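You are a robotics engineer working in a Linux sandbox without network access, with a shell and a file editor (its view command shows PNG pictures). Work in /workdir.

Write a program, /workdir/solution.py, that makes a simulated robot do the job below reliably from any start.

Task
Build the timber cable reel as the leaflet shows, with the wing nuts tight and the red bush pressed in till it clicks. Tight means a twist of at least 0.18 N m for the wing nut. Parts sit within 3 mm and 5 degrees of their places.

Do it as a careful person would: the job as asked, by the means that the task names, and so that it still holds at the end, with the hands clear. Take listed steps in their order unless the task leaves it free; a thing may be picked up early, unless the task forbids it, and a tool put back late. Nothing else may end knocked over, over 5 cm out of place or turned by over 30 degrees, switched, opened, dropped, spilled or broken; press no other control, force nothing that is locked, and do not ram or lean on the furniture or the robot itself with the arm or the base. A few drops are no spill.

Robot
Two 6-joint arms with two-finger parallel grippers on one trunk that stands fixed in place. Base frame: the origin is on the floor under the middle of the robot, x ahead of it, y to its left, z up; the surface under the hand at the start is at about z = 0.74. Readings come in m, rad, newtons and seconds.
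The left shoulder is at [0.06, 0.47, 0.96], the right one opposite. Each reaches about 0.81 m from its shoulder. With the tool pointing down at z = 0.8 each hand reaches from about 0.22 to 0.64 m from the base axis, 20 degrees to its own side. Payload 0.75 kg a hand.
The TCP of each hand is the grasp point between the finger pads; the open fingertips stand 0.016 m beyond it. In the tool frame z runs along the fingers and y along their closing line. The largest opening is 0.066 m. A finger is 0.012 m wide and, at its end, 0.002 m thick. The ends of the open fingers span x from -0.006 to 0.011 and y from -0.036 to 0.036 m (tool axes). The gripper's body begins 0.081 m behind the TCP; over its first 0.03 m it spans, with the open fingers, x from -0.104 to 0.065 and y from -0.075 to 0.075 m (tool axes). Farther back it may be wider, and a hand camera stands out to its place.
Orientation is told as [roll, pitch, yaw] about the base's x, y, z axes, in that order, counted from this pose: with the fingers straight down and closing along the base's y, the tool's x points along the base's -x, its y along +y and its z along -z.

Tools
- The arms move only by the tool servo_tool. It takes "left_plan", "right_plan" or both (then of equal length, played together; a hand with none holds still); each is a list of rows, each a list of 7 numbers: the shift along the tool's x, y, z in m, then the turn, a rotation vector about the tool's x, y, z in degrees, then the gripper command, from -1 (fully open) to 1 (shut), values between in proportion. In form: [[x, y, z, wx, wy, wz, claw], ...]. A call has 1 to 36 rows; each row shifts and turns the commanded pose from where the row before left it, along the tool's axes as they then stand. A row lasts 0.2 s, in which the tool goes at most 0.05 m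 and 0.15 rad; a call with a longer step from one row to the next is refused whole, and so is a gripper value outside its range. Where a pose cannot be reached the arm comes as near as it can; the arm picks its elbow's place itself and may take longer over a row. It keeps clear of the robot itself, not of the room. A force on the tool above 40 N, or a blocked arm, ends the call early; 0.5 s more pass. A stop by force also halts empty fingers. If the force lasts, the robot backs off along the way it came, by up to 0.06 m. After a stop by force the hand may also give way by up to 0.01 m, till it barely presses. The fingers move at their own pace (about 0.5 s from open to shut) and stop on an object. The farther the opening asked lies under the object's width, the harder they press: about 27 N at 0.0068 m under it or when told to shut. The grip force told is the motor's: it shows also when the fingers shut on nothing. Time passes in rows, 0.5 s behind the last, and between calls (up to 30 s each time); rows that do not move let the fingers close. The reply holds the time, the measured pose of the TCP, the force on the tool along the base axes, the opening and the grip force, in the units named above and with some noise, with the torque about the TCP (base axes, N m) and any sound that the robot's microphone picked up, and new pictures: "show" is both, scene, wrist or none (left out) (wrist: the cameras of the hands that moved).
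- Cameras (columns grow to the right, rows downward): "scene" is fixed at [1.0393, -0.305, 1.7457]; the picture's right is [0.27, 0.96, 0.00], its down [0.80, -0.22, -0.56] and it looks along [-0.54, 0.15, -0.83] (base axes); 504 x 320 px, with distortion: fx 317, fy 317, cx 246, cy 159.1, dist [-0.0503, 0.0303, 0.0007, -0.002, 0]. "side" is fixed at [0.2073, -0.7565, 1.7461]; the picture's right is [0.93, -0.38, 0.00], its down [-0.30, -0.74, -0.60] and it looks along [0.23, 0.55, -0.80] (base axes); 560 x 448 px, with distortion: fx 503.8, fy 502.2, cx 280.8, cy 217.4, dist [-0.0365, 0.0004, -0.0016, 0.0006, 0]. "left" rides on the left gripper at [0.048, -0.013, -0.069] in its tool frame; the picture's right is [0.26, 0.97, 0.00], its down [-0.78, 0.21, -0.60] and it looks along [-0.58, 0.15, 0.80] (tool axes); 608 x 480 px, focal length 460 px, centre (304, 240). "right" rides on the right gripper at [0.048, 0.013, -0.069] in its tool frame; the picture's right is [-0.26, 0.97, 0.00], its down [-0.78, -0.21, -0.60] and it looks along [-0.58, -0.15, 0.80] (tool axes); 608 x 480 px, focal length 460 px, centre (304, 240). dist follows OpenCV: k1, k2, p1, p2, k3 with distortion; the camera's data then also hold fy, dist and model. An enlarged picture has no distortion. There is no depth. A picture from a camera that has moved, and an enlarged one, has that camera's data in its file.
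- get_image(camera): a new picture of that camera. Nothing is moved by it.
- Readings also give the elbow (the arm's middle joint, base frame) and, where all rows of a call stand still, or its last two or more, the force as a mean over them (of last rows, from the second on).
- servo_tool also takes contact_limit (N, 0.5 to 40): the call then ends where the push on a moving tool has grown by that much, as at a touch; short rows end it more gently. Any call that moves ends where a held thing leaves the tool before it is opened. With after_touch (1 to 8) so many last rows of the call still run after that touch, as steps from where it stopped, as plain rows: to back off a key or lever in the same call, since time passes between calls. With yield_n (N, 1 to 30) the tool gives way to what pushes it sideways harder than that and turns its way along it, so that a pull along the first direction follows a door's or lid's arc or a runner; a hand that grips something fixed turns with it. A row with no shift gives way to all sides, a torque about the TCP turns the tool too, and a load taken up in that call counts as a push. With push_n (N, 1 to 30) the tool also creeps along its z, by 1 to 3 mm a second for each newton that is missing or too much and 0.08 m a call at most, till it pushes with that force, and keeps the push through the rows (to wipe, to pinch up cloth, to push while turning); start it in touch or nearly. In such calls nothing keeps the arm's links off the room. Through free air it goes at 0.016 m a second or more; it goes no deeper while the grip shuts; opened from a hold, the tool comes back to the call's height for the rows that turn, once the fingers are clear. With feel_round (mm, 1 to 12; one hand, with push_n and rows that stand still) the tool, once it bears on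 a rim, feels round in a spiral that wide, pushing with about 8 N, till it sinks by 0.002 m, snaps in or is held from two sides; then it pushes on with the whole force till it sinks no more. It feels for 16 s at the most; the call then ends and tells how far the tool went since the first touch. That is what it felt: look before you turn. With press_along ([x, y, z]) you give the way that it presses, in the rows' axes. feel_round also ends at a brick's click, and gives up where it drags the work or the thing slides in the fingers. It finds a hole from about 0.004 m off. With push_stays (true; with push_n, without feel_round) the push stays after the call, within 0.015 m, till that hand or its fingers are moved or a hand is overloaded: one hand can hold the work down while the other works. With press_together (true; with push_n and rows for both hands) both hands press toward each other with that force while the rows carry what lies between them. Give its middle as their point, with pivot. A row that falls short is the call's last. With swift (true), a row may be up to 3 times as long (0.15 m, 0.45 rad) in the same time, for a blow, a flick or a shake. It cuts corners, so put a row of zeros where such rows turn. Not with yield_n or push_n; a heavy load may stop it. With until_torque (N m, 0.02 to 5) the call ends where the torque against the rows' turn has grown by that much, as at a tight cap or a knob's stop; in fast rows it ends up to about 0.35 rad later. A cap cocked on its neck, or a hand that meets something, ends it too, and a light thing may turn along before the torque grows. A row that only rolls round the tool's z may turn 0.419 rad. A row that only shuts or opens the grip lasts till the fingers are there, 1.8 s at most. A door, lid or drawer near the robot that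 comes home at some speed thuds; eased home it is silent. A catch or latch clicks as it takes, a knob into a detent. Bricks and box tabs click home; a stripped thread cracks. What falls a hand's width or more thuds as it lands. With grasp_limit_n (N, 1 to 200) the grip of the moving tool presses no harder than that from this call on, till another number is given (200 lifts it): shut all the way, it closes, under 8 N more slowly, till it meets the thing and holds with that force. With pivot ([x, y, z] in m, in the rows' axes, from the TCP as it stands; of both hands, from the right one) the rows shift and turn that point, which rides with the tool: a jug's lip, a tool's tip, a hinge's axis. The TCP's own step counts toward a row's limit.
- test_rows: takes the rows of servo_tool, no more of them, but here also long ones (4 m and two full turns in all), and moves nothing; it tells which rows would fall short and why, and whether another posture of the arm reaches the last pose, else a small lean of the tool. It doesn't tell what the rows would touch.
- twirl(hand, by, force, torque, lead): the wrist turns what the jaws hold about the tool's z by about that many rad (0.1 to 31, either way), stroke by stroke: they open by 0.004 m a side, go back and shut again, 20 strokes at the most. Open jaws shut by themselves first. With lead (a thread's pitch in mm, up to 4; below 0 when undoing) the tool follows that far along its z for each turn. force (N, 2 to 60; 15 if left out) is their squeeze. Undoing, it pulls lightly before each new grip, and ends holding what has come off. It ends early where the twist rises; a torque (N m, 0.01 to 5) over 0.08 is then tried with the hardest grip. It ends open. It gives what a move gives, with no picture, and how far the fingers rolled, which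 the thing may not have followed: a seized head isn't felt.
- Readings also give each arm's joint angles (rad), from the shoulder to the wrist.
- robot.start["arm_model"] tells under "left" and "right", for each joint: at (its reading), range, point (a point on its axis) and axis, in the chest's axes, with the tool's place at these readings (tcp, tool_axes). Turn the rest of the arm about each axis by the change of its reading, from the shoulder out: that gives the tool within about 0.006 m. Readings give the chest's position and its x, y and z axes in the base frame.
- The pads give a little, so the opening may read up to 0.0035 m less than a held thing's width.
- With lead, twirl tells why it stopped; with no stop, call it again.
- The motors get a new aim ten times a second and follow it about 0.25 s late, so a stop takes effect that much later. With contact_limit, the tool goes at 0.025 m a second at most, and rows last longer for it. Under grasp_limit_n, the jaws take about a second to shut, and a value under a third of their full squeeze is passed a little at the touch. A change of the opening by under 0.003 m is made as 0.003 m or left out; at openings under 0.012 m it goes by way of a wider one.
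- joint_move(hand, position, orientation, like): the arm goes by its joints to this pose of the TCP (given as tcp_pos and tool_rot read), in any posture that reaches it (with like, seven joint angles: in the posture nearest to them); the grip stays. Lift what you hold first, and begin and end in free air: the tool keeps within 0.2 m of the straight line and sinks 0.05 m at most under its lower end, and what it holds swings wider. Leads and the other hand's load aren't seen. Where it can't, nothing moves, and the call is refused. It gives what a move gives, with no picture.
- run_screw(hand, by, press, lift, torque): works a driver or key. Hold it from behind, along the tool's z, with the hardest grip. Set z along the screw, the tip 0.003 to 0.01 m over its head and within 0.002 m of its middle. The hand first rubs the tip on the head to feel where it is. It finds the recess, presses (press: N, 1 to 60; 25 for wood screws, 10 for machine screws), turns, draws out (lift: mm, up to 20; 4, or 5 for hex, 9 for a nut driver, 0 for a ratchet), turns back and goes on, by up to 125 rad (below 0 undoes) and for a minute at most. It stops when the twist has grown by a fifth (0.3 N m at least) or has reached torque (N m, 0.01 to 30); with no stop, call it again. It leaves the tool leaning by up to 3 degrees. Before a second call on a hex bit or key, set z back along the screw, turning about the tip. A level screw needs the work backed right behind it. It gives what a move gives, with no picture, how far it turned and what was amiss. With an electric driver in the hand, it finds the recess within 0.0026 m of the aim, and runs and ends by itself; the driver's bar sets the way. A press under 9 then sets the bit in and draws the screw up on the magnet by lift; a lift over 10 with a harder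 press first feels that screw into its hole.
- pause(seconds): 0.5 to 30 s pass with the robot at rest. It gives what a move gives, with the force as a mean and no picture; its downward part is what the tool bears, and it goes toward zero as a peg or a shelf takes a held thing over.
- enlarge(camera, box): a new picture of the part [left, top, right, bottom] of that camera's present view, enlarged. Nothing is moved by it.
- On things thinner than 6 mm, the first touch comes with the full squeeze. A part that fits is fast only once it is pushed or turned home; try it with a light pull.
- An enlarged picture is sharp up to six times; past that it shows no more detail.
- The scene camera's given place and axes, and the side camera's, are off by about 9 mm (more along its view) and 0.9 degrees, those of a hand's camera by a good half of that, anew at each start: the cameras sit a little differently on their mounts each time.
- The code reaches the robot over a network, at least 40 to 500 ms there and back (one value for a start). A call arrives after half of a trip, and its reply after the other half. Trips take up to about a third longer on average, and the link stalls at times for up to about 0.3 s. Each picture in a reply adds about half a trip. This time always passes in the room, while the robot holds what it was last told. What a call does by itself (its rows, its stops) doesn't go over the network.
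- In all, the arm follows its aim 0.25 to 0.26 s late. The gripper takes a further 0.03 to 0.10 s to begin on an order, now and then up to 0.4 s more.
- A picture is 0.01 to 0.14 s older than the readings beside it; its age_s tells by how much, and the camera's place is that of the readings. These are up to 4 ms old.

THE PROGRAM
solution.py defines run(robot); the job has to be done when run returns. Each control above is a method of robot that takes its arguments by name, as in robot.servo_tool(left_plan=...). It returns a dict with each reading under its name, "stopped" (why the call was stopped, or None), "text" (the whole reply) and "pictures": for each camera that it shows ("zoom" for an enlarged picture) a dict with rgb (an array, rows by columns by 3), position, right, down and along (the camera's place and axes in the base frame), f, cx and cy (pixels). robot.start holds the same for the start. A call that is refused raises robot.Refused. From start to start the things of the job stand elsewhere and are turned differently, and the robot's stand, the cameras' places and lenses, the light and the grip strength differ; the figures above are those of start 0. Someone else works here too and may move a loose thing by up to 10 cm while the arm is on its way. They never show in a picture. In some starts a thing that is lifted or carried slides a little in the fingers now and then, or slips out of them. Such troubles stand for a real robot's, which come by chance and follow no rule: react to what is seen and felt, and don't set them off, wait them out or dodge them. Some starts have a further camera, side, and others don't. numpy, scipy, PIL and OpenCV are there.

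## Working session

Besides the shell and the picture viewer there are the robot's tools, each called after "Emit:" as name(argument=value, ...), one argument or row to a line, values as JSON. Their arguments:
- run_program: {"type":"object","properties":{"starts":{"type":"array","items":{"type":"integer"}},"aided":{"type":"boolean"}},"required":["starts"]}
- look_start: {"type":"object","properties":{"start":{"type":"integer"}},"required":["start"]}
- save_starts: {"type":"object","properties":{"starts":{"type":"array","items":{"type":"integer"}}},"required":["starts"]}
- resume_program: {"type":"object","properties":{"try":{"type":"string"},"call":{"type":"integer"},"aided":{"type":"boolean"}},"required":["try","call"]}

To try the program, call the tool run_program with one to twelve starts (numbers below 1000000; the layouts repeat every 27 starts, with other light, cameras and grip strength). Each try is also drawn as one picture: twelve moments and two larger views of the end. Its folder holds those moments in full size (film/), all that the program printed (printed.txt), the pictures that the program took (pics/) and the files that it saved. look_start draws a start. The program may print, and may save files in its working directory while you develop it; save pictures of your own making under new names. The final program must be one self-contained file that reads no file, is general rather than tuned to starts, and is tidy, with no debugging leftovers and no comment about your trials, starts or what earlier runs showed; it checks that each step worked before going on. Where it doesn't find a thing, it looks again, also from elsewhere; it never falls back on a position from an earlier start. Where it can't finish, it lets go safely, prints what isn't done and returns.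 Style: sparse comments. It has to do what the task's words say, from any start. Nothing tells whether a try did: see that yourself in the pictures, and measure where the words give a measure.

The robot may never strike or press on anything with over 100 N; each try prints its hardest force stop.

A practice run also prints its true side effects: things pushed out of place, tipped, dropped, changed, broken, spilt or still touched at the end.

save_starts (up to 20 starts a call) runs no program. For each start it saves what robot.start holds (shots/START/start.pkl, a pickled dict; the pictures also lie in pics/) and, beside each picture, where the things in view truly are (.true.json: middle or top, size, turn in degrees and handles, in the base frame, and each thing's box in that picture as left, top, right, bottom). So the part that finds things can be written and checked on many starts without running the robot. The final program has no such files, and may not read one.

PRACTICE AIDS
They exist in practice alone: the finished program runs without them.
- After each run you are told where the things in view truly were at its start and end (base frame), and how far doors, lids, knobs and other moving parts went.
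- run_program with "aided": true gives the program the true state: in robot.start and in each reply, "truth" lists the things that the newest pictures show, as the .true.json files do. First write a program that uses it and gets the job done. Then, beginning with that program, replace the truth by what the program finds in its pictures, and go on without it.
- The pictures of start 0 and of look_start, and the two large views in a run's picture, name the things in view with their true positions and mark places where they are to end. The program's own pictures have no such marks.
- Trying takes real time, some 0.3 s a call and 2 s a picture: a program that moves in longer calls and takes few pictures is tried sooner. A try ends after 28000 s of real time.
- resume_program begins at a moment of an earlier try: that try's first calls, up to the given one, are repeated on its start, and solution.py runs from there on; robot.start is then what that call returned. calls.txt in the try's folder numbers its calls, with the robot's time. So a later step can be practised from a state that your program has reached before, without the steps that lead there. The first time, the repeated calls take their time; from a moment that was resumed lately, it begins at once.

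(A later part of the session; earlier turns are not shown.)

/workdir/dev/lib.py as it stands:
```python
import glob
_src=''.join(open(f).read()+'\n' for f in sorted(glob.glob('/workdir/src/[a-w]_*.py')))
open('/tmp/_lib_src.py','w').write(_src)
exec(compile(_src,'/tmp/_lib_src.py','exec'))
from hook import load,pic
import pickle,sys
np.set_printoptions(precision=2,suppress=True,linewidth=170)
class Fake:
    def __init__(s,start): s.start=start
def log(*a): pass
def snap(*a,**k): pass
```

Emit:
run_program(
  starts=[1,2,5,8,9,10,12,14],
  aided=true,
)

```text
start 1: the program ran to its end; ended at 1992 s after 708 calls; force stops 1, the hardest at 40 N; side effects: none; picture: runs/023_start1/film.png
truly, at the start (base frame, m): lower flange middle [0.362, -0.129, 0.803], turned 6.0 degrees; spindle tube middle [0.592, -0.309, 0.797], turned -75.0 degrees; upper flange middle [0.457, -0.491, 0.756], turned 14.0 degrees; stave middle [0.435, 0.057, 0.796], turned -90.0 degrees; stave middle [0.435, 0.109, 0.796], turned -90.0 degrees; stave middle [0.435, 0.161, 0.796], turned -90.0 degrees; stave middle [0.435, 0.213, 0.796], turned -90.0 degrees; stave middle [0.53, 0.057, 0.796], turned -90.0 degrees; stave middle [0.53, 0.109, 0.796], turned -90.0 degrees; stave middle [0.53, 0.161, 0.796], turned -90.0 degrees; stave middle [0.53, 0.213, 0.796], turned -90.0 degrees; thick washer middle [0.275, 0.045, 0.758], turned -90.0 degrees; thick washer middle [0.275, 0.105, 0.758], turned -90.0 degrees; thick washer middle [0.275, 0.165, 0.758], turned -90.0 degrees; thick washer middle [0.275, 0.225, 0.758], turned -90.0 degrees; wing nut middle [0.468, 0.292, 0.748], turned 108.0 degrees
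truly, at the end (base frame, m): lower flange middle [0.362, -0.129, 0.803], turned 6.0 degrees; spindle tube middle [0.362, -0.129, 0.804], turned -69.0 degrees; upper flange middle [0.457, -0.491, 0.756], turned 14.0 degrees; stave middle [0.342, -0.198, 0.797], turned -106.0 degrees; stave middle [0.396, -0.193, 0.797], turned -62.0 degrees; stave middle [0.425, -0.094, 0.797], turned 28.0 degrees; stave middle [0.435, 0.213, 0.796], turned -90.0 degrees; stave middle [0.431, -0.15, 0.797], turned -17.0 degrees; stave middle [0.384, -0.06, 0.797], turned 72.0 degrees; stave middle [0.329, -0.064, 0.797], turned 117.0 degrees; stave middle [0.293, -0.107, 0.797], turned 163.0 degrees; thick washer middle [0.275, 0.045, 0.758], turned -90.0 degrees; thick washer middle [0.275, 0.105, 0.758], turned -90.0 degrees; thick washer middle [0.275, 0.165, 0.758], turned -90.0 degrees; thick washer middle [0.275, 0.225, 0.758], turned -90.0 degrees; wing nut middle [0.468, 0.292, 0.748], turned 108.0 degrees
94 the tube does not go in
489 a stave cannot be found
533 a stave cannot be found
577 a stave cannot be found
621 a stave cannot be found
665 a stave cannot be found
684 no hand can move the stave
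686 no hand can move the stave
688 no hand can move the stave
690 no hand can move the stave
692 no hand can move the stave
694 no hand can move the stave
695 the right hand cannot rise there
696 the right hand cannot rise there
697 the right hand cannot rise there
698 the right hand cannot rise there
699 the right hand cannot rise there
700 the right hand cannot rise there
701 the right hand cannot rise there
702 the right hand cannot rise there
703 the right hand cannot rise there
704 the right hand cannot rise there
705 the right hand cannot rise there
706 the right hand cannot rise there
Not done: 1 x stave, 1 x upper flange, 4 x washer, 4 x wing nut, 1 x bush (the right hand cannot rise there).
built 8 calls 708 pics 324 cpu 623 clock 1991.9

start 2: the program ran to its end; ended at 1315 s after 685 calls; force stops 1, the hardest at 40 N; side effects: none; picture: runs/023_start2/film.png
truly, at the start (base frame, m): lower flange middle [0.457, -0.185, 0.803], turned -98.0 degrees; spindle tube middle [0.483, -0.374, 0.797], turned -107.0 degrees; upper flange middle [0.397, -0.571, 0.756], turned 63.0 degrees; stave middle [0.435, 0.007, 0.796], turned -90.0 degrees; stave middle [0.435, 0.059, 0.796], turned -90.0 degrees; stave middle [0.435, 0.111, 0.796], turned -90.0 degrees; stave middle [0.435, 0.163, 0.796], turned -90.0 degrees; stave middle [0.53, 0.007, 0.796], turned -90.0 degrees; stave middle [0.53, 0.059, 0.796], turned -90.0 degrees; stave middle [0.53, 0.111, 0.796], turned -90.0 degrees; stave middle [0.53, 0.163, 0.796], turned -90.0 degrees; thick washer middle [0.275, -0.005, 0.758], turned -90.0 degrees; thick washer middle [0.275, 0.055, 0.758], turned -90.0 degrees; thick washer middle [0.275, 0.115, 0.758], turned -90.0 degrees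; thick washer middle [0.275, 0.175, 0.758], turned -90.0 degrees; wing nut middle [0.233, 0.238, 0.748], turned 57.0 degrees
truly, at the end (base frame, m): lower flange middle [0.415, -0.211, 0.803], turned -101.0 degrees; spindle tube middle [0.416, -0.211, 0.804], turned -117.0 degrees; upper flange middle [0.415, -0.211, 0.854], turned 79.0 degrees; stave middle [0.375, -0.271, 0.797], turned -124.0 degrees; stave middle [0.428, -0.282, 0.797], turned -79.0 degrees; stave middle [0.486, -0.197, 0.797], turned 11.0 degrees; stave middle [0.402, -0.14, 0.797], turned 100.0 degrees; stave middle [0.476, -0.251, 0.797], turned -34.0 degrees; stave middle [0.455, -0.151, 0.797], turned 56.0 degrees; stave middle [0.355, -0.171, 0.797], turned 146.0 degrees; stave middle [0.345, -0.226, 0.797], turned -168.0 degrees; thick washer middle [0.447, -0.258, 0.856], turned -112.0 degrees; thick washer middle [0.462, -0.181, 0.856], turned -111.0 degrees; thick washer middle [0.384, -0.165, 0.856], turned -79.0 degrees; thick washer middle [0.368, -0.243, 0.856], turned -94.0 degrees; wing nut middle [0.233, 0.238, 0.748], turned 57.0 degrees
122 the stave does not go in
255 the reel was lost from sight
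625 the wing nut was lost from sight
631 the wing nut was lost from sight
657 the wing nut was lost from sight
660 no hand can move the wing nut
662 no hand can move the wing nut
664 no hand can move the wing nut
666 no hand can move the wing nut
667 the right hand cannot rise there
668 the right hand cannot rise there
669 the right hand cannot rise there
670 the right hand cannot rise there
671 the right hand cannot rise there
672 the right hand cannot rise there
673 the right hand cannot rise there
674 the right hand cannot rise there
675 the right hand cannot rise there
676 the right hand cannot rise there
677 the right hand cannot rise there
678 the right hand cannot rise there
679 the right hand cannot rise there
680 the right hand cannot rise there
681 the right hand cannot rise there
682 the right hand cannot rise there
683 the right hand cannot rise there
Not done: 4 x wing nut, 1 x bush (the right hand cannot rise there).
built 14 calls 685 pics 148 cpu 166 clock 1314.8

start 5: the program ran to its end; ended at 1669 s after 804 calls; force stops 0; side effects: none; picture: runs/023_start5/film.png
truly, at the start (base frame, m): lower flange middle [0.483, -0.142, 0.803], turned -85.0 degrees; spindle tube middle [0.596, -0.313, 0.797], turned -103.0 degrees; upper flange middle [0.54, -0.539, 0.756], turned -21.0 degrees; stave middle [0.485, 0.057, 0.796], turned -90.0 degrees; stave middle [0.485, 0.109, 0.796], turned -90.0 degrees; stave middle [0.485, 0.161, 0.796], turned -90.0 degrees; stave middle [0.485, 0.213, 0.796], turned -90.0 degrees; stave middle [0.58, 0.057, 0.796], turned -90.0 degrees; stave middle [0.58, 0.109, 0.796], turned -90.0 degrees; stave middle [0.58, 0.161, 0.796], turned -90.0 degrees; stave middle [0.58, 0.213, 0.796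], turned -90.0 degrees; thick washer middle [0.325, 0.045, 0.758], turned -90.0 degrees; thick washer middle [0.325, 0.105, 0.758], turned -90.0 degrees; thick washer middle [0.325, 0.165, 0.758], turned -90.0 degrees; thick washer middle [0.325, 0.225, 0.758], turned -90.0 degrees; wing nut middle [0.313, -0.02, 0.748], turned 172.0 degrees
truly, at the end (base frame, m): lower flange middle [0.452, -0.23, 0.803], turned -84.0 degrees; spindle tube middle [0.452, -0.23, 0.804], turned -98.0 degrees; upper flange middle [0.452, -0.23, 0.854], turned 6.0 degrees; stave middle [0.432, -0.299, 0.797], turned -107.0 degrees; stave middle [0.486, -0.294, 0.797], turned -62.0 degrees; stave middle [0.516, -0.197, 0.797], turned 28.0 degrees; stave middle [0.418, -0.166, 0.797], turned 118.0 degrees; stave middle [0.521, -0.252, 0.797], turned -17.0 degrees; stave middle [0.473, -0.161, 0.797], turned 73.0 degrees; stave middle [0.383, -0.209, 0.797], turned 163.0 degrees; stave middle [0.389, -0.265, 0.797], turned -152.0 degrees; thick washer middle [0.496, -0.266, 0.856], turned -75.0 degrees; thick washer middle [0.416, -0.273, 0.856], turned -62.0 degrees; thick washer middle [0.408, -0.194, 0.856], turned -93.0 degrees; wing nut middle [0.495, -0.265, 0.868], turned -70.0 degrees; wing nut middle [0.469, 0.31, 0.748], turned -6.0 degrees
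8 the right hand finds no free way
10 the right hand finds no free way
411 the fingers do not get round the washer
655 the wing nut was lost from sight
660 the right hand cannot go straight there
773 no hand can move the wing nut
775 no hand can move the wing nut
777 no hand can move the wing nut
779 no hand can move the wing nut
781 no hand can move the wing nut
783 no hand can move the wing nut
785 no hand can move the wing nut
786 the right hand cannot rise there
787 the right hand cannot rise there
788 the right hand cannot rise there
789 the right hand cannot rise there
790 the right hand cannot rise there
791 the right hand cannot rise there
792 the right hand cannot rise there
793 the right hand cannot rise there
794 the right hand cannot rise there
795 the right hand cannot rise there
796 the right hand cannot rise there
797 the right hand cannot rise there
798 the right hand cannot rise there
799 the right hand cannot rise there
800 the right hand cannot rise there
801 the right hand cannot rise there
802 the right hand cannot rise there
Not done: 2 x wing nut, 1 x bush (the right hand cannot rise there).
built 16 calls 804 pics 152 cpu 84 clock 1668.7

start 8: the program ran to its end; ended at 1493 s after 553 calls; force stops 0; side effects: none; picture: runs/023_start8/film.png
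truly, at the start (base frame, m): lower flange middle [0.466, -0.104, 0.803], turned -91.0 degrees; spindle tube middle [0.521, -0.289, 0.797], turned -82.0 degrees; upper flange middle [0.451, -0.467, 0.756], turned 175.0 degrees; stave middle [0.485, 0.107, 0.796], turned -90.0 degrees; stave middle [0.485, 0.159, 0.796], turned -90.0 degrees; stave middle [0.485, 0.211, 0.796], turned -90.0 degrees; stave middle [0.485, 0.263, 0.796], turned -90.0 degrees; stave middle [0.58, 0.107, 0.796], turned -90.0 degrees; stave middle [0.58, 0.159, 0.796], turned -90.0 degrees; stave middle [0.58, 0.211, 0.796], turned -90.0 degrees; stave middle [0.58, 0.263, 0.796], turned -90.0 degrees; thick washer middle [0.325, 0.095, 0.758], turned -90.0 degrees; thick washer middle [0.325, 0.155, 0.758], turned -90.0 degrees; thick washer middle [0.325, 0.215, 0.758], turned -90.0 degrees; thick washer middle [0.325, 0.275, 0.758], turned -90.0 degrees; wing nut middle [0.388, 0.141, 0.756], turned -80.0 degrees
truly, at the end (base frame, m): lower flange middle [0.466, -0.104, 0.803], turned -91.0 degrees; spindle tube middle [0.521, -0.289, 0.797], turned -82.0 degrees; upper flange middle [0.451, -0.467, 0.756], turned 175.0 degrees; stave middle [0.485, 0.107, 0.796], turned -90.0 degrees; stave middle [0.485, 0.159, 0.796], turned -90.0 degrees; stave middle [0.485, 0.211, 0.796], turned -90.0 degrees; stave middle [0.485, 0.263, 0.796], turned -90.0 degrees; stave middle [0.58, 0.107, 0.796], turned -90.0 degrees; stave middle [0.58, 0.159, 0.796], turned -90.0 degrees; stave middle [0.58, 0.211, 0.796], turned -90.0 degrees; stave middle [0.58, 0.263, 0.796], turned -90.0 degrees; thick washer middle [0.325, 0.095, 0.758], turned -90.0 degrees; thick washer middle [0.325,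 0.155, 0.758], turned -90.0 degrees; thick washer middle [0.325, 0.215, 0.758], turned -90.0 degrees; thick washer middle [0.325, 0.275, 0.758], turned -90.0 degrees; wing nut middle [0.388, 0.141, 0.756], turned -80.0 degrees
21 the right hand finds no free way
44 the right hand finds no free way
67 the right hand finds no free way
90 the right hand finds no free way
113 the right hand finds no free way
136 the right hand finds no free way
159 the right hand finds no free way
182 the right hand finds no free way
205 the right hand finds no free way
228 the right hand finds no free way
251 the right hand finds no free way
274 the right hand finds no free way
297 the right hand finds no free way
320 the right hand finds no free way
343 the right hand finds no free way
366 the right hand finds no free way
389 the right hand finds no free way
412 the right hand finds no free way
435 the right hand finds no free way
458 the right hand finds no free way
481 the right hand finds no free way
504 the right hand finds no free way
527 the right hand finds no free way
550 the right hand finds no free way
Not done: 1 x tube, 8 x stave, 1 x upper flange, 4 x washer, 4 x wing nut, 1 x bush (the right hand finds no free way).
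built 0 calls 553 pics 435 cpu 139 clock 1493.0

start 9: the program ran to its end; ended at 1166 s after 549 calls; force stops 0; side effects: none; picture: runs/023_start9/film.png
truly, at the start (base frame, m): lower flange middle [0.48, -0.1, 0.803], turned -90.0 degrees; spindle tube middle [0.629, -0.286, 0.797], turned -72.0 degrees; upper flange middle [0.447, -0.385, 0.756], turned -92.0 degrees; stave middle [0.485, 0.107, 0.796], turned -90.0 degrees; stave middle [0.485, 0.159, 0.796], turned -90.0 degrees; stave middle [0.485, 0.211, 0.796], turned -90.0 degrees; stave middle [0.485, 0.263, 0.796], turned -90.0 degrees; stave middle [0.58, 0.107, 0.796], turned -90.0 degrees; stave middle [0.58, 0.159, 0.796], turned -90.0 degrees; stave middle [0.58, 0.211, 0.796], turned -90.0 degrees; stave middle [0.58, 0.263, 0.796], turned -90.0 degrees; thick washer middle [0.325, 0.095, 0.758], turned -90.0 degrees; thick washer middle [0.325, 0.155, 0.758], turned -90.0 degrees; thick washer middle [0.325, 0.215, 0.758], turned -90.0 degrees; thick washer middle [0.325, 0.275, 0.758], turned -90.0 degrees; wing nut middle [0.39, 0.348, 0.748], turned -114.0 degrees
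truly, at the end (base frame, m): lower flange middle [0.393, -0.147, 0.803], turned -106.0 degrees; spindle tube middle [0.393, -0.147, 0.804], turned -82.0 degrees; upper flange middle [0.394, -0.146, 0.854], turned -106.0 degrees; stave middle [0.401, -0.218, 0.797], turned -84.0 degrees; stave middle [0.449, -0.192, 0.797], turned -39.0 degrees; stave middle [0.439, -0.09, 0.797], turned 51.0 degrees; stave middle [0.338, -0.1, 0.797], turned 141.0 degrees; stave middle [0.465, -0.139, 0.797], turned 6.0 degrees; stave middle [0.387, -0.074, 0.797], turned 95.0 degrees; stave middle [0.321, -0.153, 0.797], turned -174.0 degrees; stave middle [0.348, -0.202, 0.797], turned -129.0 degrees; thick washer middle [0.42, -0.196, 0.856], turned -98.0 degrees; thick washer middle [0.301, 0.026, 0.742], turned 77.0 degrees; wing nut middle [0.39, 0.348, 0.748], turned -114.0 degrees; wing nut middle [0.413, 0.175, 0.748], turned -50.0 degrees; wing nut middle [0.617, 0.344, 0.748], turned -13.0 degrees
131 the stave was lost from sight
201 the stave does not go in
542 the washer has turned in the fingers
542 there is no room to set the washer down
542 there is no room to set the washer down
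542 there is no room to set the washer down
542 there is no room to set the washer down
542 there is no room to set the washer down
542 there is no room to set the washer down
542 there is no room to set the washer down
542 there is no room to set the washer down
542 there is no room to set the washer down
542 there is no room to set the washer down
542 there is no room to set the washer down
542 there is no room to set the washer down
542 there is no room to set the washer down
542 there is no room to set the washer down
542 there is no room to set the washer down
542 there is no room to set the washer down
542 there is no room to set the washer down
542 there is no room to set the washer down
542 there is no room to set the washer down
542 there is no room to set the washer down
542 there is no room to set the washer down
542 there is no room to set the washer down
542 there is no room to set the washer down
Not done: 3 x washer, 4 x wing nut, 1 x bush (there is no room to set the washer down).
built 11 calls 549 pics 107 cpu 78 clock 1165.4

start 10: the program ran to its end; ended at 1474 s after 809 calls; force stops 0; side effects: none; picture: runs/023_start10/film.png
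truly, at the start (base frame, m): lower flange middle [0.434, -0.148, 0.803], turned -91.0 degrees; spindle tube middle [0.569, -0.332, 0.797], turned -78.0 degrees; upper flange middle [0.507, -0.575, 0.756], turned -52.0 degrees; stave middle [0.435, 0.057, 0.796], turned -90.0 degrees; stave middle [0.435, 0.109, 0.796], turned -90.0 degrees; stave middle [0.435, 0.161, 0.796], turned -90.0 degrees; stave middle [0.435, 0.213, 0.796], turned -90.0 degrees; stave middle [0.53, 0.057, 0.796], turned -90.0 degrees; stave middle [0.53, 0.109, 0.796], turned -90.0 degrees; stave middle [0.53, 0.161, 0.796], turned -90.0 degrees; stave middle [0.53, 0.213, 0.796], turned -90.0 degrees; thick washer middle [0.275, 0.045, 0.758], turned -90.0 degrees; thick washer middle [0.275, 0.105, 0.758], turned -90.0 degrees; thick washer middle [0.275, 0.165, 0.758], turned -90.0 degrees; thick washer middle [0.275, 0.225, 0.758], turned -90.0 degrees; wing nut middle [0.6, -0.069, 0.748], turned 68.0 degrees
truly, at the end (base frame, m): lower flange middle [0.403, -0.185, 0.803], turned -84.0 degrees; spindle tube middle [0.403, -0.185, 0.804], turned -67.0 degrees; upper flange middle [0.403, -0.185, 0.854], turned -84.0 degrees; stave middle [0.383, -0.255, 0.797], turned -106.0 degrees; stave middle [0.437, -0.249, 0.797], turned -62.0 degrees; stave middle [0.467, -0.151, 0.797], turned 28.0 degrees; stave middle [0.37, -0.121, 0.797], turned 118.0 degrees; stave middle [0.472, -0.206, 0.797], turned -17.0 degrees; stave middle [0.424, -0.116, 0.797], turned 73.0 degrees; stave middle [0.334, -0.164, 0.797], turned 163.0 degrees; stave middle [0.339, -0.219, 0.797], turned -152.0 degrees; thick washer middle [0.446, -0.221, 0.856], turned 42.0 degrees; thick washer middle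 [0.36, -0.15, 0.856], turned -76.0 degrees; thick washer middle [0.368, -0.229, 0.856], turned -76.0 degrees; thick washer middle [0.439, -0.142, 0.856], turned -76.0 degrees; wing nut middle [0.6, -0.069, 0.748], turned 68.0 degrees
119 the stave does not go in
172 the stave does not go in
297 the stave does not go in
309 the stave was lost from sight
354 the stave was lost from sight
572 the washer was lost from sight
618 the fingers do not get round the washer
624 the fingers do not get round the washer
645 the right arm was stopped on its way
648 the right arm was stopped on its way
654 the fingers do not get round the washer
663 the fingers do not get round the washer
718 the right arm was stopped on its way
726 the fingers do not get round the washer
734 the fingers do not get round the washer
774 the right arm was stopped on its way
777 the right arm was stopped on its way
779 no hand can move the wing nut
781 no hand can move the wing nut
783 no hand can move the wing nut
785 no hand can move the wing nut
787 no hand can move the wing nut
789 no hand can move the wing nut
791 no hand can move the wing nut
793 no hand can move the wing nut
795 no hand can move the wing nut
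796 the right hand cannot rise there
797 the right hand cannot rise there
798 the right hand cannot rise there
799 the right hand cannot rise there
800 the right hand cannot rise there
801 the right hand cannot rise there
802 the right hand cannot rise there
803 the right hand cannot rise there
804 the right hand cannot rise there
805 the right hand cannot rise there
806 the right hand cannot rise there
807 the right hand cannot rise there
Not done: 4 x wing nut, 1 x bush (the right hand cannot rise there).
built 14 calls 809 pics 146 cpu 89 clock 1474.4

start 12: the program ran to its end; ended at 1077 s after 577 calls; force stops 0; side effects: none; picture: runs/023_start12/film.png
truly, at the start (base frame, m): lower flange middle [0.511, -0.146, 0.803], turned -2.0 degrees; spindle tube middle [0.489, -0.301, 0.797], turned -78.0 degrees; upper flange middle [0.597, -0.549, 0.756], turned 14.0 degrees; stave middle [0.485, 0.057, 0.796], turned -90.0 degrees; stave middle [0.485, 0.109, 0.796], turned -90.0 degrees; stave middle [0.485, 0.161, 0.796], turned -90.0 degrees; stave middle [0.485, 0.213, 0.796], turned -90.0 degrees; stave middle [0.58, 0.057, 0.796], turned -90.0 degrees; stave middle [0.58, 0.109, 0.796], turned -90.0 degrees; stave middle [0.58, 0.161, 0.796], turned -90.0 degrees; stave middle [0.58, 0.213, 0.796], turned -90.0 degrees; thick washer middle [0.325, 0.045, 0.758], turned -90.0 degrees; thick washer middle [0.325, 0.105, 0.758], turned -90.0 degrees; thick washer middle [0.325, 0.165, 0.758], turned -90.0 degrees; thick washer middle [0.325, 0.225, 0.758], turned -90.0 degrees; wing nut middle [0.467, 0.325, 0.748], turned -120.0 degrees
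truly, at the end (base frame, m): lower flange middle [0.453, -0.251, 0.803], turned 8.0 degrees; spindle tube middle [0.453, -0.251, 0.804], turned -68.0 degrees; upper flange middle [0.453, -0.251, 0.854], turned 9.0 degrees; stave middle [0.436, -0.32, 0.797], turned -104.0 degrees; stave middle [0.49, -0.313, 0.797], turned -59.0 degrees; stave middle [0.515, -0.214, 0.797], turned 31.0 degrees; stave middle [0.417, -0.188, 0.797], turned 121.0 degrees; stave middle [0.523, -0.269, 0.797], turned -14.0 degrees; stave middle [0.471, -0.181, 0.797], turned 75.0 degrees; stave middle [0.383, -0.233, 0.797], turned 166.0 degrees; stave middle [0.391, -0.287, 0.797], turned -149.0 degrees; thick washer middle [0.42, -0.295, 0.856], turned -88.0 degrees; thick washer middle [0.498, -0.284, 0.856], turned -74.0 degrees; thick washer middle [0.486, -0.206, 0.856], turned -73.0 degrees; thick washer middle [0.409, -0.217, 0.856], turned -91.0 degrees; wing nut middle [0.467, 0.325, 0.748], turned -120.0 degrees
55 the wing nut was lost from sight
547 no hand can move the wing nut
549 no hand can move the wing nut
551 no hand can move the wing nut
553 no hand can move the wing nut
555 no hand can move the wing nut
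557 no hand can move the wing nut
558 the right hand cannot rise there
559 the right hand cannot rise there
560 the right hand cannot rise there
561 the right hand cannot rise there
562 the right hand cannot rise there
563 the right hand cannot rise there
564 the right hand cannot rise there
565 the right hand cannot rise there
566 the right hand cannot rise there
567 the right hand cannot rise there
568 the right hand cannot rise there
569 the right hand cannot rise there
570 the right hand cannot rise there
571 the right hand cannot rise there
572 the right hand cannot rise there
573 the right hand cannot rise there
574 the right hand cannot rise there
575 the right hand cannot rise there
Not done: 4 x wing nut, 1 x bush (the right hand cannot rise there).
built 14 calls 577 pics 117 cpu 80 clock 1076.8

start 14: the program ran to its end; ended at 1522 s after 860 calls; force stops 0; side effects: none; picture: runs/023_start14/film.png
truly, at the start (base frame, m): lower flange middle [0.388, 0.041, 0.803], turned -87.0 degrees; spindle tube middle [0.58, -0.067, 0.797], turned -59.0 degrees; upper flange middle [0.491, -0.333, 0.756], turned -85.0 degrees; stave middle [0.435, 0.257, 0.796], turned -90.0 degrees; stave middle [0.435, 0.309, 0.796], turned -90.0 degrees; stave middle [0.435, 0.361, 0.796], turned -90.0 degrees; stave middle [0.435, 0.413, 0.796], turned -90.0 degrees; stave middle [0.53, 0.257, 0.796], turned -90.0 degrees; stave middle [0.53, 0.309, 0.796], turned -90.0 degrees; stave middle [0.53, 0.361, 0.796], turned -90.0 degrees; stave middle [0.53, 0.413, 0.796], turned -90.0 degrees; thick washer middle [0.275, 0.245, 0.758], turned -90.0 degrees; thick washer middle [0.275, 0.305, 0.758], turned -90.0 degrees; thick washer middle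 [0.275, 0.365, 0.758], turned -90.0 degrees; thick washer middle [0.275, 0.425, 0.758], turned -90.0 degrees; wing nut middle [0.326, 0.291, 0.756], turned -169.0 degrees
truly, at the end (base frame, m): lower flange middle [0.34, -0.12, 0.803], turned -87.0 degrees; spindle tube middle [0.339, -0.12, 0.804], turned -56.0 degrees; upper flange middle [0.34, -0.12, 0.854], turned -87.0 degrees; stave middle [0.37, -0.186, 0.797], turned -64.0 degrees; stave middle [0.405, -0.09, 0.797], turned 26.0 degrees; stave middle [0.308, -0.056, 0.797], turned 116.0 degrees; stave middle [0.274, -0.151, 0.797], turned -155.0 degrees; stave middle [0.407, -0.145, 0.797], turned -19.0 degrees; stave middle [0.364, -0.052, 0.797], turned 71.0 degrees; stave middle [0.272, -0.096, 0.797], turned 161.0 degrees; stave middle [0.315, -0.188, 0.797], turned -109.0 degrees; thick washer middle [0.381, -0.157, 0.856], turned -80.0 degrees; thick washer middle [0.376, -0.079, 0.856], turned -94.0 degrees; thick washer middle [0.297, -0.083, 0.856], turned -95.0 degrees; thick washer middle [0.302, -0.162, 0.856], turned -92.0 degrees; wing nut middle [0.377, -0.078, 0.868], turned 94.0 degrees
116 the tube does not go in
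634 the wing nut has turned in the fingers
829 no hand can move the wing nut
831 no hand can move the wing nut
833 no hand can move the wing nut
835 no hand can move the wing nut
837 no hand can move the wing nut
839 no hand can move the wing nut
841 no hand can move the wing nut
842 the right hand cannot rise there
843 the right hand cannot rise there
844 the right hand cannot rise there
845 the right hand cannot rise there
846 the right hand cannot rise there
847 the right hand cannot rise there
848 the right hand cannot rise there
849 the right hand cannot rise there
850 the right hand cannot rise there
851 the right hand cannot rise there
852 the right hand cannot rise there
853 the right hand cannot rise there
854 the right hand cannot rise there
855 the right hand cannot rise there
856 the right hand cannot rise there
857 the right hand cannot rise there
858 the right hand cannot rise there
Not done: 2 x wing nut, 1 x bush (the right hand cannot rise there).
built 16 calls 860 pics 166 cpu 91 clock 1522.0
```

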